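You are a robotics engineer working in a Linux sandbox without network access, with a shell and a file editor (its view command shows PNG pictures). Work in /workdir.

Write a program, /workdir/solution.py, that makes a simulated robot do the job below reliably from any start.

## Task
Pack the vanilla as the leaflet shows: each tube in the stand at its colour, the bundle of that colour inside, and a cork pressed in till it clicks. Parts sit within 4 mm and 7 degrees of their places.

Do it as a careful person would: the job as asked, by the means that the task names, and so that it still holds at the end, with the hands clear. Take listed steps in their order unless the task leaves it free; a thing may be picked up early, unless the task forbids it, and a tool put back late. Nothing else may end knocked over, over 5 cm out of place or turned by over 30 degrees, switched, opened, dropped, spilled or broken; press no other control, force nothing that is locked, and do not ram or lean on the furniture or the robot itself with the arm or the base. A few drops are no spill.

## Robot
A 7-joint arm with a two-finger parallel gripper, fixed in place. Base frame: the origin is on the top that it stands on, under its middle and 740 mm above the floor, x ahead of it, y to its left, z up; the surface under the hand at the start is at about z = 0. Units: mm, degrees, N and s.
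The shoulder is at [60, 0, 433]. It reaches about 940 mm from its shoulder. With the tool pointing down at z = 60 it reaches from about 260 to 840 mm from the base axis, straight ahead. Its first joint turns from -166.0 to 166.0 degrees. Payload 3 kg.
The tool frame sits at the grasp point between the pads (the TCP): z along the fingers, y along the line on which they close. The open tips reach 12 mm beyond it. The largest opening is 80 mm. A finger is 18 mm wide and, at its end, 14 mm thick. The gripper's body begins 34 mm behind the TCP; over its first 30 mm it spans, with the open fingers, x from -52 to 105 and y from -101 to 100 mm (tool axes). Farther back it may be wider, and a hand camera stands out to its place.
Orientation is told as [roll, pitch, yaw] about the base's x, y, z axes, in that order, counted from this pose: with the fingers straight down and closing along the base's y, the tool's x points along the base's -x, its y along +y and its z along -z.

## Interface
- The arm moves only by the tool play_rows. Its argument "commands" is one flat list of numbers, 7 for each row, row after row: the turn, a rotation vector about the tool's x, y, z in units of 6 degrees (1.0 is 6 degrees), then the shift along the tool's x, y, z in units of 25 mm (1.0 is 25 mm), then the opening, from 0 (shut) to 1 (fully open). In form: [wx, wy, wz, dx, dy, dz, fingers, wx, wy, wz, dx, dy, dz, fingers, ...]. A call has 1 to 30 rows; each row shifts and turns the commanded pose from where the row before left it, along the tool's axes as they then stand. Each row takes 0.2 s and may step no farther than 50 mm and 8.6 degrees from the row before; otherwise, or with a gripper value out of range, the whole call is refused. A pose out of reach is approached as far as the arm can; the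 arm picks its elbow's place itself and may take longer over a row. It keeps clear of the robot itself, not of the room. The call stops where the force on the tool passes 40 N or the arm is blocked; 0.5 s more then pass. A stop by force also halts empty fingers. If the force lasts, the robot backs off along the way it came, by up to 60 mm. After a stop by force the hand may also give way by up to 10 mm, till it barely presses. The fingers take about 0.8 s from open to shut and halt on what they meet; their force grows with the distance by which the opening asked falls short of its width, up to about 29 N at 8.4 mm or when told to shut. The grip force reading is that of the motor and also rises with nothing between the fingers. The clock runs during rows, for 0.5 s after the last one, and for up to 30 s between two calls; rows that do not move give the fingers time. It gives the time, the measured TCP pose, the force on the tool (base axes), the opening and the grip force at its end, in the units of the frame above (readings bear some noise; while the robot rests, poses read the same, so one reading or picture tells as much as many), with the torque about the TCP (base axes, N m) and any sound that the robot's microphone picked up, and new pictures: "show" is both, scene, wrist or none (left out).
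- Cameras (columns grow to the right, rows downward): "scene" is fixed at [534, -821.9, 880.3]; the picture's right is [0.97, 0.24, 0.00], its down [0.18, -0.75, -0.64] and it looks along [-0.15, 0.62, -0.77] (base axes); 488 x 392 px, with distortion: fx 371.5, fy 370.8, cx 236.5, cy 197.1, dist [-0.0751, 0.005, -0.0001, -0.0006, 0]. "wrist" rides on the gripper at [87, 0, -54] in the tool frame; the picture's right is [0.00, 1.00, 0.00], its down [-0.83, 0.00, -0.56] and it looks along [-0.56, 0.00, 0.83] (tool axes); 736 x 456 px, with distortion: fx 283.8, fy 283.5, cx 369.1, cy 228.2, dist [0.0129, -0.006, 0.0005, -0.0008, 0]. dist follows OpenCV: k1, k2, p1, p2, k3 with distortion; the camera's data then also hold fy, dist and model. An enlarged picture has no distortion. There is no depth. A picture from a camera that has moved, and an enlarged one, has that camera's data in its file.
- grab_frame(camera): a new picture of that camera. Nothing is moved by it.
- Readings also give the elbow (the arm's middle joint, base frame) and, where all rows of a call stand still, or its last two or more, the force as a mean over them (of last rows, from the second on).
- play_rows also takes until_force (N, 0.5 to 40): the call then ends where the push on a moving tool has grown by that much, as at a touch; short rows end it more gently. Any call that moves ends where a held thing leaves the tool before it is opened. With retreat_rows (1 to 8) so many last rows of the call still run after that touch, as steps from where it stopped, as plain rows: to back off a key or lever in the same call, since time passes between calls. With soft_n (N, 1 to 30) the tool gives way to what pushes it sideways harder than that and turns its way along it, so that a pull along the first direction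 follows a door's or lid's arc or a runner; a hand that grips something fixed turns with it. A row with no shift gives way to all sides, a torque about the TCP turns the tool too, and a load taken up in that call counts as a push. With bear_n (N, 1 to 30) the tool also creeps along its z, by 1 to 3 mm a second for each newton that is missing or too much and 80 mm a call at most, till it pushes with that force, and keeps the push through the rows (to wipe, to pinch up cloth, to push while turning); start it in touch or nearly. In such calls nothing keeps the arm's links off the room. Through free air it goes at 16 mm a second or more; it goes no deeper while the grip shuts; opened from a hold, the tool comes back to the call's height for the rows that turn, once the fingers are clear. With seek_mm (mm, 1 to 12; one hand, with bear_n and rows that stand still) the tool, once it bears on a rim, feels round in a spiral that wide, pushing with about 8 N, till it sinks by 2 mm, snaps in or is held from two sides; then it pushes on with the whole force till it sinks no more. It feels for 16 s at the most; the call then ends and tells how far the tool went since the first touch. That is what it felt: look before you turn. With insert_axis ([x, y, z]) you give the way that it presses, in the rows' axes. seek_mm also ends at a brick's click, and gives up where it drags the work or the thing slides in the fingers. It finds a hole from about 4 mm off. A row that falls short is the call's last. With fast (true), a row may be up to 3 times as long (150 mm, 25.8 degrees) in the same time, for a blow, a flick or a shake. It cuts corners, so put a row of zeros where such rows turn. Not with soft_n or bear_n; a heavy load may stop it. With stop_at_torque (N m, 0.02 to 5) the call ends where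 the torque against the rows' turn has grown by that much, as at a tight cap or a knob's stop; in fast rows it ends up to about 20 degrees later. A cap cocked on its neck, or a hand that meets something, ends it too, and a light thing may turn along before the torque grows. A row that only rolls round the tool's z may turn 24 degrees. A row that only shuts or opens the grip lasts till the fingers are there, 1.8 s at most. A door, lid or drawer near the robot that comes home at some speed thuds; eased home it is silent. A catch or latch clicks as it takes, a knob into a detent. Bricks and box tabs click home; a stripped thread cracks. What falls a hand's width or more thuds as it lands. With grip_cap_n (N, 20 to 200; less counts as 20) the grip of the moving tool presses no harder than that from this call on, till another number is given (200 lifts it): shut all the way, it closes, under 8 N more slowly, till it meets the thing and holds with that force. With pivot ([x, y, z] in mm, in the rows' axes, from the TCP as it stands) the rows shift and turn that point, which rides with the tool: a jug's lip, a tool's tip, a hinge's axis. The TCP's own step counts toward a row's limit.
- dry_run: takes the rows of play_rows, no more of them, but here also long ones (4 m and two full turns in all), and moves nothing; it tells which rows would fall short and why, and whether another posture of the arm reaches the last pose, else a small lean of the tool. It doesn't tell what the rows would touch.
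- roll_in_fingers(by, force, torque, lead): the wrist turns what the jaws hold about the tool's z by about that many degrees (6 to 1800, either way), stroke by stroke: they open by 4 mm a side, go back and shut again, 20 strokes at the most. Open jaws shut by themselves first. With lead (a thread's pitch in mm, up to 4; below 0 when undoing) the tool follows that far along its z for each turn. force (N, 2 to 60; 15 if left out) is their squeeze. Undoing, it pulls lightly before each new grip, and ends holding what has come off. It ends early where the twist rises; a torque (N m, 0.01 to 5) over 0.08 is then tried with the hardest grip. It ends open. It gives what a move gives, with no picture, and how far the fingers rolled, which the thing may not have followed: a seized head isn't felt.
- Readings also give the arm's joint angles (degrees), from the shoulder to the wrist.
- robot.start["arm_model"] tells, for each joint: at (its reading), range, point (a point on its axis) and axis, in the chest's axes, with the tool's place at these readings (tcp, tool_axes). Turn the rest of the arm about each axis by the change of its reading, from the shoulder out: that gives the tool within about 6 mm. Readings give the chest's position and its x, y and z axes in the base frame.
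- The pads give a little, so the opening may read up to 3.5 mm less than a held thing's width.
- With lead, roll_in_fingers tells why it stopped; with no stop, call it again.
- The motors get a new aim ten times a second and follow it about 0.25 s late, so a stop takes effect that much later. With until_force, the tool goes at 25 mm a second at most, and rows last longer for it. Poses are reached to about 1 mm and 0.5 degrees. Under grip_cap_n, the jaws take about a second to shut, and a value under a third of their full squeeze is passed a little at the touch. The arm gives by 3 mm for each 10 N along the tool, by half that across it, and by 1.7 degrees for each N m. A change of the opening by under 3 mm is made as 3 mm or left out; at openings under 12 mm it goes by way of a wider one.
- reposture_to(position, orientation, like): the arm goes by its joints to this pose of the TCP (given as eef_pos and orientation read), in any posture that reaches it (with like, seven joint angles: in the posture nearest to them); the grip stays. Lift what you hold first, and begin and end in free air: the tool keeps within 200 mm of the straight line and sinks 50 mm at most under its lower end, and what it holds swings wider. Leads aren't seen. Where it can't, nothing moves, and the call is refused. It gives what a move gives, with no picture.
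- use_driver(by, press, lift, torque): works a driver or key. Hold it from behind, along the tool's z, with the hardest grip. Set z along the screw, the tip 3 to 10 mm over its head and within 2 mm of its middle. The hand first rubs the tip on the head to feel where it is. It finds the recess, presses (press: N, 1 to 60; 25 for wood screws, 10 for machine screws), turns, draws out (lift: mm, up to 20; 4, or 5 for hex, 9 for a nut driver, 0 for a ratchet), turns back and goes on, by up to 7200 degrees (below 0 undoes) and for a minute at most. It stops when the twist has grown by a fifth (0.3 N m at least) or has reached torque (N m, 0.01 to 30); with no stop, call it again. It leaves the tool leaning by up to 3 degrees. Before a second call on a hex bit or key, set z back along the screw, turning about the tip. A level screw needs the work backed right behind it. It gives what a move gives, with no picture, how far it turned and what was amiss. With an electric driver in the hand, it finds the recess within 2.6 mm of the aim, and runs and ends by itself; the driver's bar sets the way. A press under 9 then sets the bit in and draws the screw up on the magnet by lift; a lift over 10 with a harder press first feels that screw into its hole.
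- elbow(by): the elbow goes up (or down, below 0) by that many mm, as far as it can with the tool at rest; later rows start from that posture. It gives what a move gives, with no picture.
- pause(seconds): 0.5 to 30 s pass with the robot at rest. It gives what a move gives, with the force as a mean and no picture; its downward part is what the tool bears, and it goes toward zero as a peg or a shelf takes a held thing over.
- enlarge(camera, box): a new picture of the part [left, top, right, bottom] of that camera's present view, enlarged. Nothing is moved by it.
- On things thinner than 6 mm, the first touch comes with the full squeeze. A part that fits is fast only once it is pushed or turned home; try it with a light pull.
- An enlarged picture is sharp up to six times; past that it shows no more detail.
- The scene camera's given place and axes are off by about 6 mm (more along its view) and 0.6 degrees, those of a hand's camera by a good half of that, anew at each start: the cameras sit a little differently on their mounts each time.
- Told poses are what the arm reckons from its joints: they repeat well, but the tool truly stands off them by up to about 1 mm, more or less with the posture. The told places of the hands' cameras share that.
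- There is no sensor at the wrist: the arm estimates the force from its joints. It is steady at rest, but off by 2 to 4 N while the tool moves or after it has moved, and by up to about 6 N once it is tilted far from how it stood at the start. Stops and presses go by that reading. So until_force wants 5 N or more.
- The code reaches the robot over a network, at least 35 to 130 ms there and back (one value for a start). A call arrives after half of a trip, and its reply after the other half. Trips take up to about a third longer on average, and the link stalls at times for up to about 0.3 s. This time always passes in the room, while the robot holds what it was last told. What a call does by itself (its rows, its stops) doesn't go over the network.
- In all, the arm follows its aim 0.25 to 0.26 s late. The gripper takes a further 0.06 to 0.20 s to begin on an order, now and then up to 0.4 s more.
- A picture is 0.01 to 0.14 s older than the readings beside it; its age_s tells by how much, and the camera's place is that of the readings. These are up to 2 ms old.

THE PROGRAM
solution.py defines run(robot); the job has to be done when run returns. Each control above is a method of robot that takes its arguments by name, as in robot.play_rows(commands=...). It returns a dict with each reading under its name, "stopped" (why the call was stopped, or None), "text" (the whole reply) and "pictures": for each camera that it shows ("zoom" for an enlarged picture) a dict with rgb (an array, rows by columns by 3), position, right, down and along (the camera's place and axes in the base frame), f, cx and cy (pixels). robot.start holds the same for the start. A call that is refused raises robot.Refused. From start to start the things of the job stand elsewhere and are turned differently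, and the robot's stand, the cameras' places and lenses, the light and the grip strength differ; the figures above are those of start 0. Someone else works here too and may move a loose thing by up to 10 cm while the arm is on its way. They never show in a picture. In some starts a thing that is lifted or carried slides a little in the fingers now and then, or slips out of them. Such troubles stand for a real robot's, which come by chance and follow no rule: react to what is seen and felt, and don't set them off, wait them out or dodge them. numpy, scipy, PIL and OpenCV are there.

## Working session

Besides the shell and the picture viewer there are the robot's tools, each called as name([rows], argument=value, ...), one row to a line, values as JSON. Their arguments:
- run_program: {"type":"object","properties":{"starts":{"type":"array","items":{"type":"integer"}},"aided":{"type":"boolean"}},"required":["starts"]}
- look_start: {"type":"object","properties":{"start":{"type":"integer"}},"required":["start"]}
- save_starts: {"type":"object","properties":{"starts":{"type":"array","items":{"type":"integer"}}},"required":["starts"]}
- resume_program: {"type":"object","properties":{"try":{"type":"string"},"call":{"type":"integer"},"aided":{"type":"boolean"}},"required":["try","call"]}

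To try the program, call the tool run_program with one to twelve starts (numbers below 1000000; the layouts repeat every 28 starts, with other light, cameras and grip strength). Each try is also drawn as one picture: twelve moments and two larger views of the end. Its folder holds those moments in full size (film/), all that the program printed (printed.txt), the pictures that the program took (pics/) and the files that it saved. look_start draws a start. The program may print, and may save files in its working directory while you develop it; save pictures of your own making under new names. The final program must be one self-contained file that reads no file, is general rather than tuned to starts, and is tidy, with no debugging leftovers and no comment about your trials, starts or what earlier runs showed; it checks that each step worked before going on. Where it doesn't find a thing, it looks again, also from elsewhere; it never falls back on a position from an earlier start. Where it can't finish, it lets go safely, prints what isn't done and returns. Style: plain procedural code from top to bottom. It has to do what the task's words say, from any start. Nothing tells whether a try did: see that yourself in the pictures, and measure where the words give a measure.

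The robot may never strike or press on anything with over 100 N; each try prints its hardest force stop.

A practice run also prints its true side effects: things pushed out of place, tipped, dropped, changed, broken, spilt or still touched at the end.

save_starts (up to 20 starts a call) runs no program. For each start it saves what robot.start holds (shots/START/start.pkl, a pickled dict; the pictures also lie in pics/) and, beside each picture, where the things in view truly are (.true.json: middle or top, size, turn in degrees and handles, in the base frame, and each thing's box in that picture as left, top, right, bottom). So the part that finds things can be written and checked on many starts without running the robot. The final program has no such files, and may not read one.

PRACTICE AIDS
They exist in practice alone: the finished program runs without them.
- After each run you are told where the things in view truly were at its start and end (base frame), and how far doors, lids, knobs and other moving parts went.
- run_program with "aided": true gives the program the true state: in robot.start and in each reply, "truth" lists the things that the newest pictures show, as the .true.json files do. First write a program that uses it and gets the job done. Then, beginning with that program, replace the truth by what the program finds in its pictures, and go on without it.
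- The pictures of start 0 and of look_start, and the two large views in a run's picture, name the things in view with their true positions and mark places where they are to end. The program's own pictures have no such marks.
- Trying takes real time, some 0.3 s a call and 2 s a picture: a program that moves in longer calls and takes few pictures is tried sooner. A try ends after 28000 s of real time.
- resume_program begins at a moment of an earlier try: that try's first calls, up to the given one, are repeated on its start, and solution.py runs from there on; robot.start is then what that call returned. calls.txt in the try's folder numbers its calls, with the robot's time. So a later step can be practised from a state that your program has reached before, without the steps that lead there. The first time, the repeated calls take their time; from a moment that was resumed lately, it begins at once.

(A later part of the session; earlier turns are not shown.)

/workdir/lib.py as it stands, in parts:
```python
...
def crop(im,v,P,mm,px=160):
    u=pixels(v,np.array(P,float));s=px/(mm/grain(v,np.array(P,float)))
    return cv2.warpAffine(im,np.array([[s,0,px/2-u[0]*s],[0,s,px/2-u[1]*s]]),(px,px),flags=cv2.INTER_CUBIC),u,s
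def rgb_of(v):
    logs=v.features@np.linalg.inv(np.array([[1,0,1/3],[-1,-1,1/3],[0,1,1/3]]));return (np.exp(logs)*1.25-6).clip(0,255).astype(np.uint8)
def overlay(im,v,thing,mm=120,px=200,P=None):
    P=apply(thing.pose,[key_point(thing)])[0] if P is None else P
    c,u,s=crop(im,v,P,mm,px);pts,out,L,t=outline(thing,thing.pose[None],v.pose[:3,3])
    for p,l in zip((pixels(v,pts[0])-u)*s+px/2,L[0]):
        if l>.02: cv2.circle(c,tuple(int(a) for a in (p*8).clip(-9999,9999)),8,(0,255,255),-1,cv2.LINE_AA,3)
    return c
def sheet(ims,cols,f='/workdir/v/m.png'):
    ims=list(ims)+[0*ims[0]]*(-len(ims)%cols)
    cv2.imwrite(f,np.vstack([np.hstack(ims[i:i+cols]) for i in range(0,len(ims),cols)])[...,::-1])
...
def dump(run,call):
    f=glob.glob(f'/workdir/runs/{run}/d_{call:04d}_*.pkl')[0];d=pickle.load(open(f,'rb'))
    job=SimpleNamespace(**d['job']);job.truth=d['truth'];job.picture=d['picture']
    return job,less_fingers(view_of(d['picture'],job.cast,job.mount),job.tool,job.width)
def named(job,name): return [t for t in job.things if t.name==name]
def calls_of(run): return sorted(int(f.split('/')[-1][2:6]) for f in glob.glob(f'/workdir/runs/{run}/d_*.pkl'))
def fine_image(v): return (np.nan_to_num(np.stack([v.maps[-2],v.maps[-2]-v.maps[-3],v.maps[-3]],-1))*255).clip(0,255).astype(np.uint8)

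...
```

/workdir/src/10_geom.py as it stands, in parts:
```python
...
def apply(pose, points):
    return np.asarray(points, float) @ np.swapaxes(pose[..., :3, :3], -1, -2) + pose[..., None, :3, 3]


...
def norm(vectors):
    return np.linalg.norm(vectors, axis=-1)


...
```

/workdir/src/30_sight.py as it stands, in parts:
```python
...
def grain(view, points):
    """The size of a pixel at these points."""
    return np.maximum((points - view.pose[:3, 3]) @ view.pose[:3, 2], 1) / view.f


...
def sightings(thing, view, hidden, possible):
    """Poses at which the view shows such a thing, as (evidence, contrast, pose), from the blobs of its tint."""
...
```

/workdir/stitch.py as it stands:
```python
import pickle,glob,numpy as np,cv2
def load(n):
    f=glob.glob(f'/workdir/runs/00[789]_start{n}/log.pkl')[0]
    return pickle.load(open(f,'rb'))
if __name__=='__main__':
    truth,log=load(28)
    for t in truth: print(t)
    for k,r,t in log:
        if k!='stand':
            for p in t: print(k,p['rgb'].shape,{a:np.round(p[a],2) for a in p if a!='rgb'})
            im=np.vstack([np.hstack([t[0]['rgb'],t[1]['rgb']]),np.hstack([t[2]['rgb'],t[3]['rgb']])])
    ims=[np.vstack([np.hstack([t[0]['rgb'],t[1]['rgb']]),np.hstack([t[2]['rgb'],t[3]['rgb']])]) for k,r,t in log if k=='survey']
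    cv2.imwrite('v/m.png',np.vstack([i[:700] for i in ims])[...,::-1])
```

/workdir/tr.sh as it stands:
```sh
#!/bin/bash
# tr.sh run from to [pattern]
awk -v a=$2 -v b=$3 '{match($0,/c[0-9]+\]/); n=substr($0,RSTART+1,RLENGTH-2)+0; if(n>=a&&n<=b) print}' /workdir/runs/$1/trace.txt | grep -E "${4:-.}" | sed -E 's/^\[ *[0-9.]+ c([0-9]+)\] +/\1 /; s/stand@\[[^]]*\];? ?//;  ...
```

run_program(starts=[0,2,3,15,16,18,21], aided=true)

```text
start 0: the program ran to its end; ended at 744 s after 459 calls; force stops 0; side effects: none; picture: runs/019_start0/film.png
truly, at the start (base frame, mm): vanilla stand middle [458.0, -100.0, 17.0], turned 84.0 degrees; red label tube middle [402.0, 164.0, 75.0], turned -48.0 degrees; red tied vanilla bundle middle [672.0, -315.0, 22.0], turned -43.0 degrees; yellow label tube middle [238.0, 125.0, 75.0], turned 171.0 degrees; yellow tied vanilla bundle middle [596.0, -245.0, 22.0], turned -43.0 degrees; green label tube middle [303.0, 87.0, 75.0], turned 164.0 degrees; green tied vanilla bundle middle [710.0, -350.0, 22.0], turned -43.0 degrees; blue label tube middle [237.0, 243.0, 75.0], turned 111.0 degrees; blue tied vanilla bundle middle [634.0, -280.0, 22.0], turned -43.0 degrees; cork stopper middle [315.0, -303.0, 13.0], turned 135.0 degrees; cork stopper middle [483.0, -361.0, 13.0], turned 161.0 degrees; cork stopper middle [296.0, -228.0, 13.0], turned -22.0 degrees; cork stopper middle [672.0, -487.0, 13.0], turned 158.0 degrees; vanilla leaflet middle [628.0, 133.0, 133.0], turned -45.0 degrees
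truly, at the end (base frame, mm): vanilla stand middle [458.0, -100.0, 17.0], turned 84.0 degrees; red label tube middle [448.0, -199.0, 83.0], turned -108.0 degrees; red tied vanilla bundle middle [447.0, -199.0, 77.0], turned -162.0 degrees; yellow label tube middle [454.0, -134.0, 83.0], turned -21.0 degrees; yellow tied vanilla bundle middle [455.0, -132.0, 77.0], turned -150.0 degrees; green label tube middle [461.0, -67.0, 83.0], turned -111.0 degrees; green tied vanilla bundle middle [463.0, -68.0, 77.0], turned -54.0 degrees; blue label tube middle [468.0, -1.0, 83.0], turned -117.0 degrees; blue tied vanilla bundle middle [469.0, -3.0, 77.0], turned 78.0 degrees; cork stopper middle [461.0, -67.0, 159.0], turned -177.0 degrees; cork stopper middle [468.0, -1.0, 159.0], turned -175.0 degrees; cork stopper middle [454.0, -134.0, 159.0], turned -46.0 degrees; cork stopper middle [448.0, -199.0, 159.0], turned -131.0 degrees; drying rest middle [653.0, -297.0, 7.0], turned -43.0 degrees; vanilla leaflet middle [628.0, 133.0, 133.0], turned -45.0 degrees
drop green bundle [682.0, -300.0, 157.0]
Setback: the green bundle slipped out of the fingers.
drop cork [483.0, -361.0, 85.0]
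Setback: the cork slipped out of the fingers.
All four tubes are in the stand, filled and corked.
clock 744.0 calls 458 pictures 65 MB 440

start 2: the program ran to its end; ended at 1054 s after 653 calls; force stops 0; side effects: none; picture: runs/019_start2/film.png
truly, at the start (base frame, mm): vanilla stand middle [276.0, 548.0, 17.0], turned 65.0 degrees; red label tube middle [429.0, 691.0, 75.0], turned -104.0 degrees; red tied vanilla bundle middle [287.0, 241.0, 22.0], turned -95.0 degrees; yellow label tube middle [227.0, 763.0, 75.0], turned 2.0 degrees; yellow tied vanilla bundle middle [296.0, 345.0, 22.0], turned -95.0 degrees; green label tube middle [331.0, 763.0, 75.0], turned -117.0 degrees; green tied vanilla bundle middle [283.0, 190.0, 22.0], turned -95.0 degrees; blue label tube middle [414.0, 795.0, 75.0], turned 8.0 degrees; blue tied vanilla bundle middle [292.0, 293.0, 22.0], turned -95.0 degrees; cork stopper middle [422.0, 557.0, 13.0], turned -35.0 degrees; cork stopper middle [236.0, 85.0, 13.0], turned -75.0 degrees; cork stopper middle [154.0, 349.0, 13.0], turned -26.0 degrees; cork stopper middle [351.0, 97.0, 13.0], turned -120.0 degrees; drying rest middle [290.0, 267.0, 7.0], turned -95.0 degrees
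truly, at the end (base frame, mm): vanilla stand middle [276.0, 548.0, 17.0], turned 65.0 degrees; red label tube middle [235.0, 459.0, 83.0], turned -104.0 degrees; red tied vanilla bundle middle [236.0, 457.0, 77.0], turned 102.0 degrees; yellow label tube middle [263.0, 519.0, 83.0], turned 2.0 degrees; yellow tied vanilla bundle middle [263.0, 515.0, 77.0], turned 104.0 degrees; green label tube middle [291.0, 579.0, 83.0], turned 37.0 degrees; green tied vanilla bundle middle [292.0, 577.0, 77.0], turned 89.0 degrees; blue label tube middle [317.0, 638.0, 83.0], turned 152.0 degrees; blue tied vanilla bundle middle [318.0, 637.0, 77.0], turned 6.0 degrees; cork stopper middle [291.0, 579.0, 159.0], turned -40.0 degrees; cork stopper middle [317.0, 638.0, 159.0], turned 163.0 degrees; cork stopper middle [235.0, 459.0, 159.0], turned -26.0 degrees; cork stopper middle [263.0, 519.0, 159.0], turned -108.0 degrees; vanilla leaflet middle [592.0, 527.0, 133.0], turned -90.0 degrees
drop red tube [430.0, 691.0, 268.0]
Setback: the red tube slipped out of the fingers.
Setback: the cork had to be freed first.
drop cork [493.0, 418.0, 188.0]
Setback: the cork slipped out of the fingers.
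Setback: the cork had to be freed first.
Setback: the cork had to be freed first.
All four tubes are in the stand, filled and corked.
clock 1053.9 calls 653 pictures 95 MB 440

start 3: the program ran to its end; ended at 684 s after 421 calls; force stops 0; side effects: none; picture: runs/019_start3/film.png
truly, at the start (base frame, mm): vanilla stand middle [433.0, 249.0, 17.0], turned 98.0 degrees; red label tube middle [116.0, 347.0, 75.0], turned -146.0 degrees; red tied vanilla bundle middle [654.0, 306.0, 22.0], turned -13.0 degrees; yellow label tube middle [75.0, 256.0, 75.0], turned -117.0 degrees; yellow tied vanilla bundle middle [553.0, 330.0, 22.0], turned -13.0 degrees; green label tube middle [185.0, 301.0, 75.0], turned -127.0 degrees; green tied vanilla bundle middle [704.0, 294.0, 22.0], turned -13.0 degrees; blue label tube middle [32.0, 381.0, 75.0], turned -19.0 degrees; blue tied vanilla bundle middle [603.0, 318.0, 22.0], turned -13.0 degrees; cork stopper middle [759.0, 83.0, 13.0], turned 60.0 degrees; cork stopper middle [183.0, 232.0, 13.0], turned 26.0 degrees; cork stopper middle [551.0, 71.0, 13.0], turned -139.0 degrees; cork stopper middle [792.0, 282.0, 13.0], turned 147.0 degrees; vanilla leaflet middle [308.0, 594.0, 133.0], turned 0.0 degrees; drying rest middle [628.0, 312.0, 7.0], turned -13.0 degrees
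truly, at the end (base frame, mm): vanilla stand middle [433.0, 249.0, 17.0], turned 98.0 degrees; red label tube middle [448.0, 152.0, 83.0], turned 143.0 degrees; red tied vanilla bundle middle [447.0, 150.0, 77.0], turned -113.0 degrees; yellow label tube middle [438.0, 217.0, 83.0], turned -58.0 degrees; yellow tied vanilla bundle middle [437.0, 218.0, 77.0], turned 102.0 degrees; green label tube middle [428.0, 283.0, 83.0], turned 125.0 degrees; green tied vanilla bundle middle [429.0, 281.0, 77.0], turned -90.0 degrees; blue label tube middle [419.0, 348.0, 83.0], turned -139.0 degrees; blue tied vanilla bundle middle [421.0, 348.0, 77.0], turned 114.0 degrees; cork stopper middle [438.0, 217.0, 159.0], turned 78.0 degrees; cork stopper middle [448.0, 152.0, 159.0], turned -33.0 degrees; cork stopper middle [419.0, 348.0, 159.0], turned -127.0 degrees; cork stopper middle [428.0, 283.0, 159.0], turned 135.0 degrees; drying rest middle [628.0, 312.0, 7.0], turned -13.0 degrees; vanilla leaflet middle [308.0, 594.0, 133.0], turned 0.0 degrees
All four tubes are in the stand, filled and corked.
clock 684.3 calls 420 pictures 63 MB 440

start 15: the program ran to its end; ended at 820 s after 508 calls; force stops 0; side effects: none; picture: runs/019_start15/film.png
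truly, at the start (base frame, mm): vanilla stand middle [341.0, 531.0, 17.0], turned -76.0 degrees; red label tube middle [418.0, 740.0, 75.0], turned -23.0 degrees; red tied vanilla bundle middle [293.0, 226.0, 22.0], turned -99.0 degrees; yellow label tube middle [167.0, 731.0, 75.0], turned -66.0 degrees; yellow tied vanilla bundle middle [309.0, 328.0, 22.0], turned -99.0 degrees; green label tube middle [203.0, 618.0, 75.0], turned -166.0 degrees; green tied vanilla bundle middle [285.0, 174.0, 22.0], turned -99.0 degrees; blue label tube middle [366.0, 827.0, 75.0], turned -13.0 degrees; blue tied vanilla bundle middle [301.0, 277.0, 22.0], turned -99.0 degrees; cork stopper middle [231.0, 502.0, 13.0], turned -78.0 degrees; cork stopper middle [185.0, 318.0, 13.0], turned -3.0 degrees; cork stopper middle [141.0, 600.0, 13.0], turned -40.0 degrees; cork stopper middle [348.0, 62.0, 13.0], turned 45.0 degrees
truly, at the end (base frame, mm): vanilla stand middle [341.0, 531.0, 17.0], turned -76.0 degrees; red label tube middle [317.0, 627.0, 83.0], turned -35.0 degrees; red tied vanilla bundle middle [317.0, 629.0, 77.0], turned 42.0 degrees; yellow label tube middle [334.0, 563.0, 83.0], turned -66.0 degrees; yellow tied vanilla bundle middle [334.0, 564.0, 77.0], turned -78.0 degrees; green label tube middle [349.0, 500.0, 83.0], turned 134.0 degrees; green tied vanilla bundle middle [351.0, 500.0, 77.0], turned 114.0 degrees; blue label tube middle [365.0, 435.0, 83.0], turned 35.0 degrees; blue tied vanilla bundle middle [366.0, 436.0, 77.0], turned -174.0 degrees; cork stopper middle [365.0, 435.0, 159.0], turned 137.0 degrees; cork stopper middle [317.0, 627.0, 159.0], turned -15.0 degrees; cork stopper middle [334.0, 563.0, 159.0], turned -63.0 degrees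; cork stopper middle [349.0, 500.0, 159.0], turned 117.0 degrees; vanilla leaflet middle [543.0, 469.0, 133.0], turned -93.0 degrees; drying rest middle [297.0, 251.0, 7.0], turned -99.0 degrees
drop cork [-33.0, 500.0, 126.0]
Setback: the cork slipped out of the fingers.
Setback: the cork isn't where it was.
Setback: the cork isn't where it was.
All four tubes are in the stand, filled and corked.
clock 820.3 calls 508 pictures 71 MB 440

start 16: the program ran to its end; ended at 648 s after 409 calls; force stops 0; side effects: none; picture: runs/019_start16/film.png
truly, at the start (base frame, mm): vanilla stand middle [290.0, -269.0, 17.0], turned 72.0 degrees; red label tube middle [409.0, -30.0, 75.0], turned -84.0 degrees; red tied vanilla bundle middle [337.0, -575.0, 22.0], turned -78.0 degrees; yellow label tube middle [242.0, 126.0, 75.0], turned 38.0 degrees; yellow tied vanilla bundle middle [315.0, -473.0, 22.0], turned -78.0 degrees; green label tube middle [212.0, 1.0, 75.0], turned 171.0 degrees; green tied vanilla bundle middle [348.0, -626.0, 22.0], turned -78.0 degrees; blue label tube middle [341.0, 79.0, 75.0], turned 70.0 degrees; blue tied vanilla bundle middle [326.0, -524.0, 22.0], turned -78.0 degrees; cork stopper middle [422.0, -320.0, 13.0], turned 96.0 degrees; cork stopper middle [173.0, -509.0, 13.0], turned 135.0 degrees; cork stopper middle [125.0, -212.0, 13.0], turned 101.0 degrees; cork stopper middle [163.0, -734.0, 13.0], turned 159.0 degrees; drying rest middle [332.0, -550.0, 7.0], turned -78.0 degrees
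truly, at the end (base frame, mm): vanilla stand middle [290.0, -269.0, 17.0], turned 72.0 degrees; red label tube middle [260.0, -363.0, 83.0], turned -145.0 degrees; red tied vanilla bundle middle [261.0, -365.0, 77.0], turned 173.0 degrees; yellow label tube middle [280.0, -300.0, 83.0], turned 110.0 degrees; yellow tied vanilla bundle middle [279.0, -302.0, 77.0], turned 174.0 degrees; green label tube middle [301.0, -237.0, 83.0], turned 172.0 degrees; green tied vanilla bundle middle [302.0, -240.0, 77.0], turned -162.0 degrees; blue label tube middle [322.0, -176.0, 83.0], turned -26.0 degrees; blue tied vanilla bundle middle [322.0, -174.0, 77.0], turned -151.0 degrees; cork stopper middle [260.0, -363.0, 159.0], turned 108.0 degrees; cork stopper middle [280.0, -300.0, 159.0], turned 135.0 degrees; cork stopper middle [301.0, -237.0, 159.0], turned 6.0 degrees; cork stopper middle [322.0, -176.0, 159.0], turned -164.0 degrees; vanilla leaflet middle [562.0, -255.0, 133.0], turned -90.0 degrees; drying rest middle [332.0, -550.0, 7.0], turned -78.0 degrees
All four tubes are in the stand, filled and corked.
clock 648.0 calls 409 pictures 59 MB 440

start 18: the program ran to its end; ended at 924 s after 547 calls; force stops 0; side effects: none; picture: runs/019_start18/film.png
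truly, at the start (base frame, mm): vanilla stand middle [417.0, 16.0, 17.0], turned -48.0 degrees; red label tube middle [592.0, 46.0, 75.0], turned -61.0 degrees; red tied vanilla bundle middle [233.0, -115.0, 22.0], turned -103.0 degrees; yellow label tube middle [654.0, 278.0, 75.0], turned -99.0 degrees; yellow tied vanilla bundle middle [257.0, -14.0, 22.0], turned -103.0 degrees; green label tube middle [559.0, -6.0, 75.0], turned 169.0 degrees; green tied vanilla bundle middle [222.0, -166.0, 22.0], turned -103.0 degrees; blue label tube middle [739.0, 126.0, 75.0], turned 158.0 degrees; blue tied vanilla bundle middle [245.0, -64.0, 22.0], turned -103.0 degrees; cork stopper middle [382.0, -235.0, 13.0], turned 114.0 degrees; cork stopper middle [-7.0, -199.0, 13.0], turned 58.0 degrees; cork stopper middle [249.0, -291.0, 13.0], turned -112.0 degrees; cork stopper middle [81.0, -194.0, 13.0], turned 86.0 degrees; orange middle [325.0, -537.0, 35.0], turned -135.0 degrees; drying rest middle [239.0, -90.0, 7.0], turned -103.0 degrees; vanilla leaflet middle [631.0, -196.0, 133.0], turned -134.0 degrees
truly, at the end (base frame, mm): vanilla stand middle [417.0, 16.0, 17.0], turned -48.0 degrees; red label tube middle [351.0, 89.0, 83.0], turned -132.0 degrees; red tied vanilla bundle middle [352.0, 90.0, 77.0], turned 78.0 degrees; yellow label tube middle [395.0, 41.0, 83.0], turned -123.0 degrees; yellow tied vanilla bundle middle [395.0, 41.0, 77.0], turned 90.0 degrees; green label tube middle [440.0, -8.0, 83.0], turned 170.0 degrees; green tied vanilla bundle middle [439.0, -7.0, 77.0], turned 57.0 degrees; blue label tube middle [483.0, -58.0, 83.0], turned 4.0 degrees; blue tied vanilla bundle middle [483.0, -57.0, 77.0], turned 102.0 degrees; cork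 stopper middle [351.0, 89.0, 159.0], turned -103.0 degrees; cork stopper middle [483.0, -58.0, 159.0], turned 45.0 degrees; cork stopper middle [395.0, 41.0, 159.0], turned -88.0 degrees; cork stopper middle [440.0, -8.0, 159.0], turned 51.0 degrees; vanilla leaflet middle [631.0, -196.0, 133.0], turned -134.0 degrees; drying rest middle [239.0, -90.0, 7.0], turned -103.0 degrees
drop blue tube [738.0, 124.0, 268.0]
Setback: the blue tube slipped out of the fingers.
drop cork [382.0, -235.0, 86.0]
Setback: the cork slipped out of the fingers.
All four tubes are in the stand, filled and corked.
clock 923.9 calls 547 pictures 78 MB 440

start 21: the program ran to its end; ended at 689 s after 433 calls; force stops 0; side effects: none; picture: runs/019_start21/film.png
truly, at the start (base frame, mm): vanilla stand middle [402.0, 345.0, 17.0], turned 52.0 degrees; red label tube middle [166.0, 384.0, 75.0], turned 51.0 degrees; red tied vanilla bundle middle [668.0, 326.0, 22.0], turned -4.0 degrees; yellow label tube middle [62.0, 361.0, 75.0], turned -8.0 degrees; yellow tied vanilla bundle middle [564.0, 333.0, 22.0], turned -4.0 degrees; green label tube middle [228.0, 346.0, 75.0], turned -148.0 degrees; green tied vanilla bundle middle [720.0, 323.0, 22.0], turned -4.0 degrees; blue label tube middle [123.0, 258.0, 75.0], turned -136.0 degrees; blue tied vanilla bundle middle [616.0, 330.0, 22.0], turned -4.0 degrees; cork stopper middle [671.0, 209.0, 13.0], turned 146.0 degrees; cork stopper middle [248.0, 195.0, 13.0], turned 6.0 degrees; cork stopper middle [621.0, 108.0, 13.0], turned 160.0 degrees; cork stopper middle [671.0, 491.0, 13.0], turned 103.0 degrees; vanilla leaflet middle [338.0, 594.0, 133.0], turned 1.0 degrees; drying rest middle [642.0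, 328.0, 7.0], turned -4.0 degrees
truly, at the end (base frame, mm): vanilla stand middle [402.0, 345.0, 17.0], turned 52.0 degrees; red label tube middle [340.0, 267.0, 83.0], turned 15.0 degrees; red tied vanilla bundle middle [342.0, 267.0, 77.0], turned 110.0 degrees; yellow label tube middle [381.0, 319.0, 83.0], turned -56.0 degrees; yellow tied vanilla bundle middle [381.0, 319.0, 77.0], turned -90.0 degrees; green label tube middle [423.0, 371.0, 83.0], turned -136.0 degrees; green tied vanilla bundle middle [421.0, 371.0, 77.0], turned -90.0 degrees; blue label tube middle [464.0, 423.0, 83.0], turned -28.0 degrees; blue tied vanilla bundle middle [464.0, 424.0, 77.0], turned -124.0 degrees; cork stopper middle [423.0, 371.0, 159.0], turned 171.0 degrees; cork stopper middle [340.0, 267.0, 159.0], turned -79.0 degrees; cork stopper middle [381.0, 319.0, 159.0], turned -161.0 degrees; cork stopper middle [464.0, 423.0, 159.0], turned 91.0 degrees; drying rest middle [642.0, 328.0, 7.0], turned -4.0 degrees; vanilla leaflet middle [338.0, 594.0, 133.0], turned 1.0 degrees
drop blue bundle [614.0, 296.0, 92.0]
Setback: the blue bundle slipped out of the fingers.
All four tubes are in the stand, filled and corked.
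clock 689.1 calls 431 pictures 62 MB 440
```

```bash
cd /workdir; W=200 ./tr.sh 019_start2 300 660 'plan_move|RAISED|TEST|drag|clear_way|measure_load|pack|stopped.*limit' | head -60; echo; W=260 ./tr.sh 019_start15 300 520 'plan_move|RAISED|TEST|measure_load|pack|notice' | sed -E 's/(mug|orange)@[^;]*;? ?//g' | head -50
```

```text
301 measure_load cork True cork@[235,459,160] grip [-2.4,0.1,25.8] rot [-0,0.7,-0] axis [0.005,0.004,1]
318 pack cork
322 plan_move cork cost 2.8 final True to [264,518,146] up 1.0 grip [0,0,25] lean [0,0,0] open 56 q [27,28,-18,162,-44,-12,-161]
335 measure_load cork True cork@[263,518,202] e[1.5,2,0.7] grip [-0.2,-0,24.8] rot [-0,0,0] axis [-0,0.003,1]
338 measure_load cork True cork@[262,518,160] grip [-1.6,0,26.1] rot [-0,0.7,-0] axis [0.007,0.006,1]
356 pack cork
359 plan_move cork cost 2.6 final True to [291,578,146] up 1.0 grip [0,0,25] lean [0,0,0] open 56 q [28,59,32,93,-43,41,-63]
364 plan_move cork None
364 clear_way cork
364 plan_move cork None
364 drag cork
372 take cork RAISED RuntimeError('the cork had to be freed first')
380 plan_move cork cost 12.7 final True to [291,578,146] up 1.0 grip [2,0,22] lean [0,50,0] open 40 q [40,50,12,110,-60,6,85]
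395 measure_load cork True cork@[291,578,206] e[-0.2,0.1,4.4] grip [1.9,0.1,17.5] rot [0,44.7,0] axis [0.085,0.021,0.996]
398 measure_load cork True cork@[291,578,166] e[-0.9,0.1,4.3] grip [1.7,0.2,17.5] rot [0,44.7,0] axis [0.003,0.003,1]
419 pack cork
425 plan_move cork cost 4.2 final True to [319,639,146] up 1.0 grip [0,0,25] lean [0,0,0] open 56 q [-10,28,15,161,-138,10,-62]
440 !TEST DROP cork [493,418.3,188]
440 travel  RAISED RuntimeError('the cork slipped out of the fingers')
440 hover cork RAISED RuntimeError('the cork slipped out of the fingers')
440 put cork RAISED RuntimeError('the cork slipped out of the fingers')
500 plan_move cork None
500 clear_way cork
500 plan_move cork None
500 drag cork
508 take cork RAISED RuntimeError('the cork had to be freed first')
517 plan_move cork None
517 clear_way cork
517 plan_move cork None
517 drag cork
524 take cork RAISED RuntimeError('the cork had to be freed first')
532 plan_move cork cost 28.7 final False to [39,496,27] up -1.0 grip [-2,0,10] lean [-0,-140,-0] open 56 q [-14,62,45,144,-4,-11,86]
554 measure_load cork True cork@[39,496,58]t176 grip [-1.8,0.2,9.6] rot [-0,-135.8,0] axis [0.06,0.045,-0.997]
557 measure_load cork True cork@[39,496,14]t180 grip [-1.8,0.5,9.6] rot [-0,-135.8,0.1] axis [0.001,-0.003,-1]
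564 plan_move cork cost 11.5 final False to [62,736,21] up -0.2 grip [-2,0,10] lean [-0,-128,-0] open 56 q [98,68,-1,69,-8,94,-8]
578 measure_load cork True cork@[53,746,64]t100 grip [-2.2,0.4,10] rot [0,-128,-0] axis [-0.698,0.695,-0.174]
581 measure_load cork True cork@[52,748,18]t102 e[-1.4,2.8,-0.9] grip [-2.9,0.6,7.9] rot [0,-130.2,-0] axis [-0.688,0.694,-0.211]
606 plan_move cork cost 7.8 final True to [319,638,146] up 1.0 grip [-2,0,22] lean [0,-65,0] open 56 q [92,65,-2,69,2,46,-49]
619 measure_load cork True cork@[319,639,201] grip [-2,0.6,22] rot [0,-65,-0] axis [0.003,0.001,1]
622 measure_load cork True cork@[319,639,161] grip [-2,0.8,22] rot [0,-65,-0] axis [0.002,0.001,1]

306 notice  cork@[230,502,14]; cork@[140,599,14]
306 pack cork
309 notice  cork@[140,599,14]; cork@[230,503,14]
309 plan_move cork cost 2.1 final True to [333,563,146] up 1.0 grip [0,0,25] lean [0,0,0] open 56 q [83,44,-1,111,1,25,-38]
313 notice  cork@[140,599,14]
321 measure_load cork True cork@[332,564,201] grip [-0.2,-0.7,24.8] rot [-0,-0,-0] axis [-0.002,-0.001,1]
324 measure_load cork True cork@[333,563,162] grip [-0.1,-0.9,25] rot [-0,-0,0] axis [0.002,0.002,1]
343 notice  cork@[230,503,14]
343 pack cork
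348 notice  cork@[348,62,13]
348 plan_move cork cost 3.1 final True to [349,499,146] up 1.0 grip [0,0,25] lean [0,0,0] open 56 q [5,27,12,166,25,-14,-152]
352 notice  cork@[348,61,13]
361 measure_load cork True cork@[349,499,201] grip [-0.2,-0.1,24.9] rot [-0,-0,0] axis [-0.002,-0.005,1]
364 measure_load cork True cork@[349,500,161] grip [-0.1,-0.1,25.1] rot [-0,-0.1,-0] axis [-0.006,0.003,1]
383 notice  cork@[230,503,14]
383 pack cork
386 notice  cork@[230,503,14]
386 plan_move cork cost 2.2 final True to [365,435,146] up 1.0 grip [0,0,25] lean [0,0,0] open 56 q [77,38,-5,126,10,16,10]
393 notice  cork@[230,502,14]
400 !TEST DROP cork [-32.8,500.3,125.8]
400 travel  RAISED RuntimeError('the cork slipped out of the fingers')
400 hover cork RAISED RuntimeError('the cork slipped out of the fingers')
400 put cork RAISED RuntimeError('the cork slipped out of the fingers')
405 notice  cork@[-46,443,13]t180
410 notice  cork@[-47,443,13]t180
410 plan_move cork cost 11.6 final False to [100,582,21] up -0.2 grip [-2,0,10] lean [-0,-128,-0] open 56 q [101,62,0,83,4,88,3]
417 notice  cork@[-48,443,13]t180
428 measure_load cork True cork@[102,568,64]t97 grip [-2,0.1,8.5] rot [0,-125.2,-0] axis [0.115,-0.985,-0.127]
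431 measure_load cork True cork@[101,570,19]t100 grip [-2,0.4,8.6] rot [0,-125.2,-0] axis [0.11,-0.979,-0.174]
440 notice  cork@[99,582,13]t180 e[4,-0.5,-1.5]
440 plan_move cork cost 11.9 final False to [70,381,21] up -0.2 grip [-2,0,10] lean [-0,-128,-0] open 56 q [107,71,-11,66,-23,84,-33]
445 notice 
445 take cork RAISED RuntimeError("the cork isn't where it was")
451 notice 
455 notice  cork@[97,580,16]t65 e[2.1,-1.9,0.7]
455 plan_move cork cost 5.7 final True to [365,435,146] up 1.0 grip [0,0,25] lean [0,-15,0] open 56 q [90,42,2,126,-147,40,-10]
462 notice 
462 take cork RAISED RuntimeError("the cork isn't where it was")
470 notice  cork@[95,582,16]t65
470 plan_move cork cost 5.9 final True to [365,435,146] up 1.0 grip [0,0,25] lean [0,-45,0] open 56 q [92,43,-4,131,2,-13,-172]
475 notice  cork@[95,584,16]t65
485 measure_load cork True cork@[365,435,202] grip [0.1,-0,24.6] rot [0,-45.1,-0] axis [-0.002,0,1]
488 measure_load cork True cork@[369,437,163]t17 e[4.2,1.7,2.3] grip [6.6,-0.2,20.3] rot [-0,-27.8,-0] axis [0.27,0.121,0.955]
508 notice 
```

View /workdir/runs/019_start2/film.png

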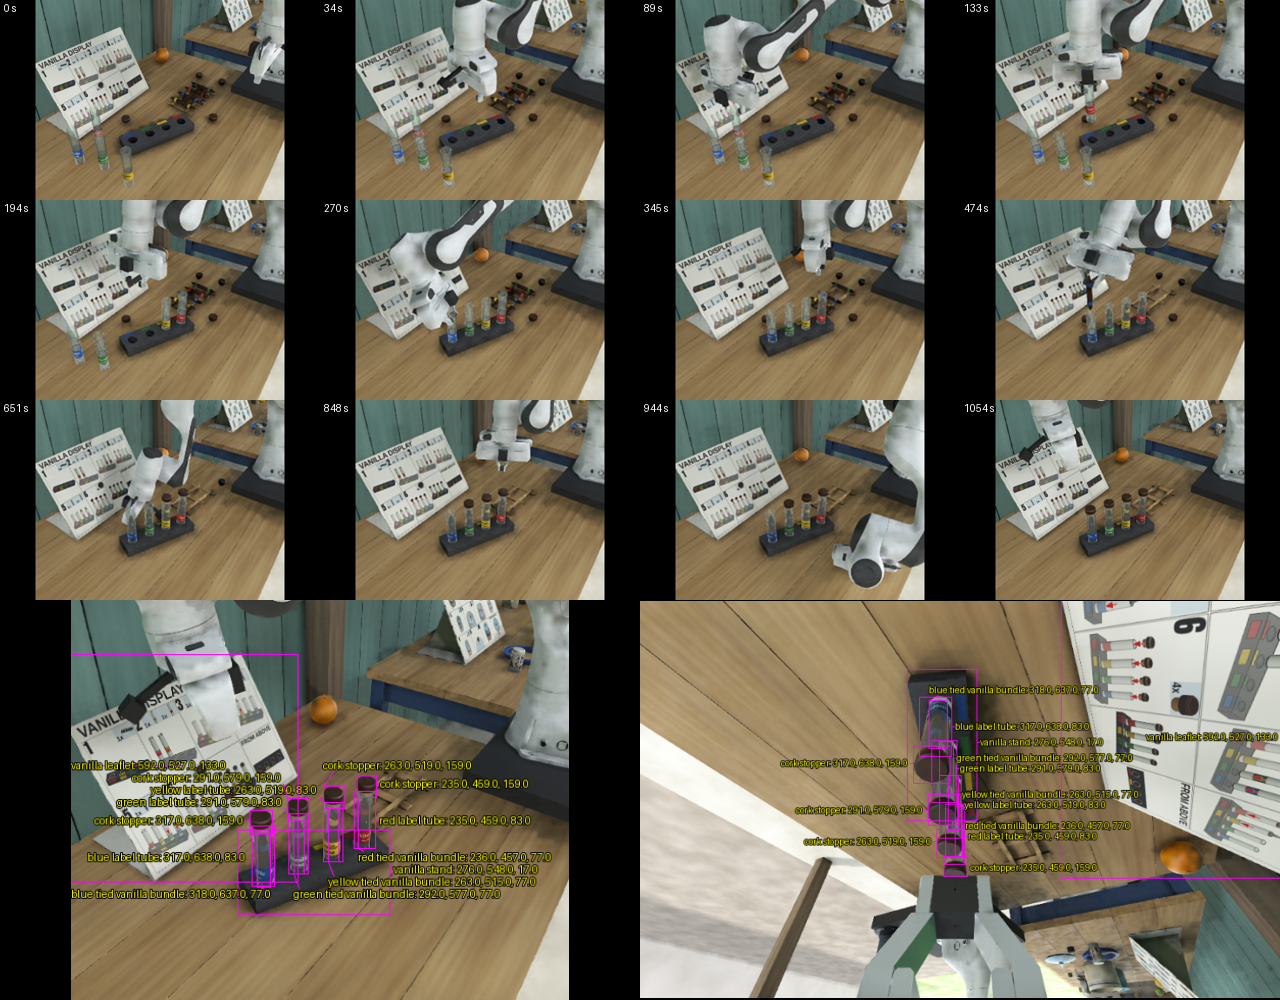

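```bash
cd /workdir; export OMP_NUM_THREADS=1 OPENBLAS_NUM_THREADS=1; W=170 ./tr.sh 019_start2 356 364 'notice' | sed -E 's/(mug|orange)@[^;]*;? ?//g';  W=170 ./tr.sh 019_start2 440 606 'notice|inspect' | sed -E 's/(mug|orange)@[^;]*;? ?//g' | tr '\n' '|'; echo; cat > /tmp/a.py <<'E'
import sys; sys.path.insert(0,'/workdir')
from lib import *
ims=[]
for run,cs in (('019_start15',(440,445,451,455,462,470,475)),('019_start2',[c for c in calls_of('019_start2') if 582<c<612])):
  for c in cs:
    job,v=dump(run,c);th=[t for t in named(job,'cork') if not t.placed][0]
    T=[t for t in job.truth if 'cork' in t['name'] and t['centre'][2]<40]
    if not T: print(run,c,'no truth');continue
    P=np.array(T[0]['centre']);S=sightings(th,v,[],lambda s:norm(s-P)<40)
    print(run,c,T[0]['tilt'],'grain',grain(v,P).round(2),[(round(e),round(k,2),int(np.degrees(np.arccos(p[2,2].clip(-1,1))).round()),round(norm(apply(p,[[0,0,13.5]])[0]-P))) for e,k,p in S])
    im=(255*(rgb_of(v)/255.)**.7).astype(np.uint8)
    if S: th.pose=S[0][2]
    ims.append(np.vstack([crop(im,v,P,70,170)[0],overlay(fine_image(v),v,th,70,170,P) if S else crop(fine_image(v),v,P,70,170)[0]]))
sheet(ims,len(ims))
E
python3 /tmp/a.py
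```

```text
356 notice  cork@[422,556,14]; cork@[237,86,14]
359 notice  cork@[424,556,14]
364 notice  cork@[424,556,14] e[2.3,-0.7,0.5]; 
446 notice |451 notice |454 notice  |459 notice  |462 notice |467 notice |471 notice |475 notice |480 notice |486 notice |489 notice |494 notice  |497 notice  cork@[273,384,17]t90 e[-1.6,-4.2,1]; |497 inspect cork|500 notice  cork@[273,385,17]t90 e[-2.4,-3.3,1]|510 inspect cork|517 notice  cork@[287,385,17]t90|526 inspect cork|532 notice  cork@[314,400,13]t180|543 notice  cork@[314,400,13]t180|559 inspect cork|564 notice  cork@[40,496,13]t180|569 notice  cork@[40,496,13]t180|583 inspect cork|589 notice |593 notice |599 notice |603 notice  cork@[62,737,16]t65|603 inspect cork|606 notice  cork@[62,738,16]t65 e[1.9,0.9,-0.3]|
019_start15 440 64 grain 0.89 [(17, np.float64(0.5), 180, 4), (12, np.float64(0.43), 65, 7), (5, np.float64(0.36), 90, 4), (4, np.float64(0.33), 0, 6)]
019_start15 445 64 grain 0.5 [(7, np.float64(0.41), 90, 2), (-1, np.float64(0.29), 65, 11), (-9, np.float64(0.2), 180, 9), (-19, np.float64(0.15), 0, 3)]
019_start15 451 64 grain 0.86 [(1, np.float64(0.31), 90, 7), (0, np.float64(0.3), 65, 8)]
019_start15 455 64 grain 1.21 [(24, np.float64(0.58), 65, 3), (18, np.float64(0.47), 0, 6), (16, np.float64(0.5), 90, 3), (9, np.float64(0.41), 180, 6)]
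019_start15 462 64 grain 0.52 [(2, np.float64(0.32), 0, 7), (1, np.float64(0.31), 180, 4), (1, np.float64(0.31), 65, 3), (0, np.float64(0.31), 90, 7)]
019_start15 470 64 grain 0.87 [(24, np.float64(0.7), 65, 1), (4, np.float64(0.35), 90, 18), (2, np.float64(0.32), 0, 5)]
019_start15 475 64 grain 0.5 [(10, np.float64(0.45), 90, 6), (8, np.float64(0.46), 65, 2), (-16, np.float64(0.12), 180, 3), (-18, np.float64(0.16), 0, 10)]
019_start2 589 64 grain 0.89 [(15, np.float64(0.47), 65, 2), (10, np.float64(0.42), 180, 7), (3, np.float64(0.33), 90, 6), (-3, np.float64(0.27), 0, 6)]
019_start2 593 64 grain 1.19 [(12, np.float64(0.56), 65, 1), (8, np.float64(0.4), 90, 15), (-6, np.float64(0.24), 0, 10)]
019_start2 599 64 grain 1.0 [(12, np.float64(0.55), 90, 3), (9, np.float64(0.41), 65, 7), (6, np.float64(0.37), 180, 3), (-8, np.float64(0.23), 0, 6)]
019_start2 603 64 grain 1.39 [(18, np.float64(0.68), 65, 2), (10, np.float64(0.45), 90, 8), (-5, np.float64(0.25), 180, 11)]
019_start2 606 64 grain 0.88 [(9, np.float64(0.46), 65, 2), (5, np.float64(0.37), 90, 15), (-14, np.float64(0.16), 0, 6)]
019_start2 610 64 grain 0.49 [(-1, np.float64(0.29), 0, 5), (-2, np.float64(0.27), 65, 2), (-6, np.float64(0.23), 90, 16)]
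```

View /workdir/v/m.png

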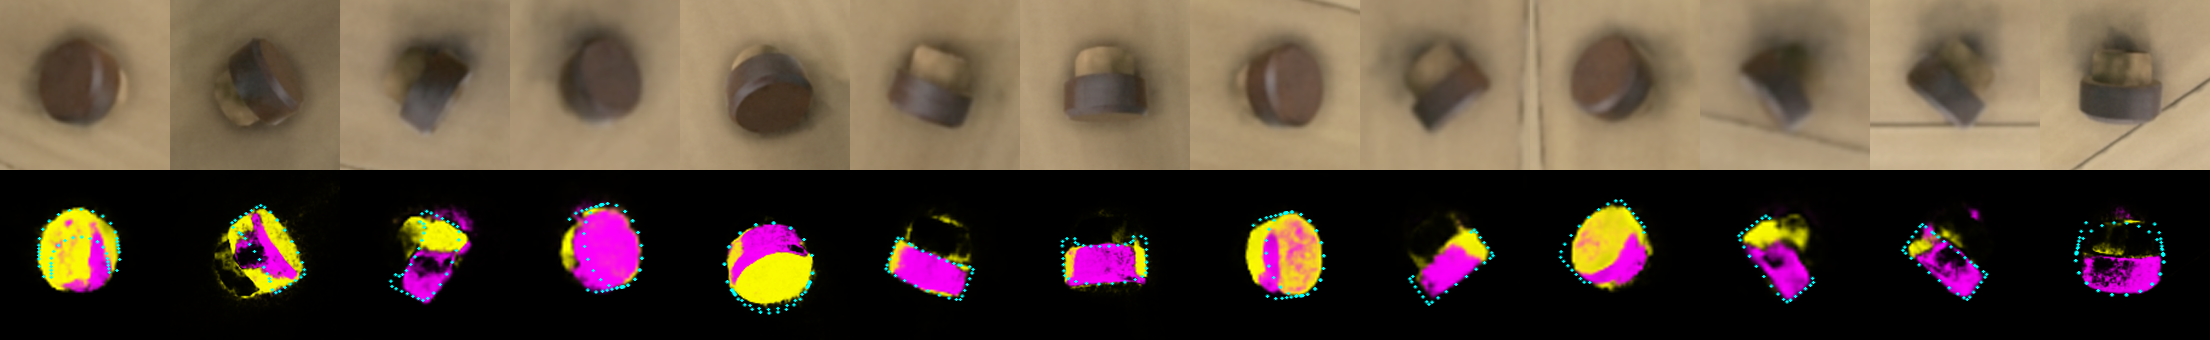

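```bash
cd /workdir; ls; cat build.sh; wc -l src/*
```

```text
base.py
build.sh
ccol.py
cstat.py
devtail.py
inhand.py
kin.py
lib.py
mont.py
ov.py
pics
rect.py
runs
scork.py
shots
solution.py
src
start0
stitch.py
t.py
tcork.py
thand.py
theld.py
tplan.py
tr.sh
tsurvey.py
ttrack.py
v
#!/bin/bash
cd /workdir
python3 - "$1" "${2:-dict()}" <<'PY'
import glob,sys
parts=[open(f).read().strip('\n') for f in sorted(glob.glob('src/*.py'))]
text='\n\n\n'.join(parts)+'\n'
if sys.argv[1]=='dev': text+=open('devtail.py').read()+'_DROPS = '+sys.argv[2]+'\n'
open('solution.py','w').write(text)
PY
python3 -c "import ast;ast.parse(open('/workdir/solution.py').read())" && wc -l solution.py
   89 src/10_geom.py
  192 src/20_arm.py
  354 src/30_sight.py
  109 src/40_move.py
  271 src/50_look.py
  362 src/60_job.py
 1377 total
```

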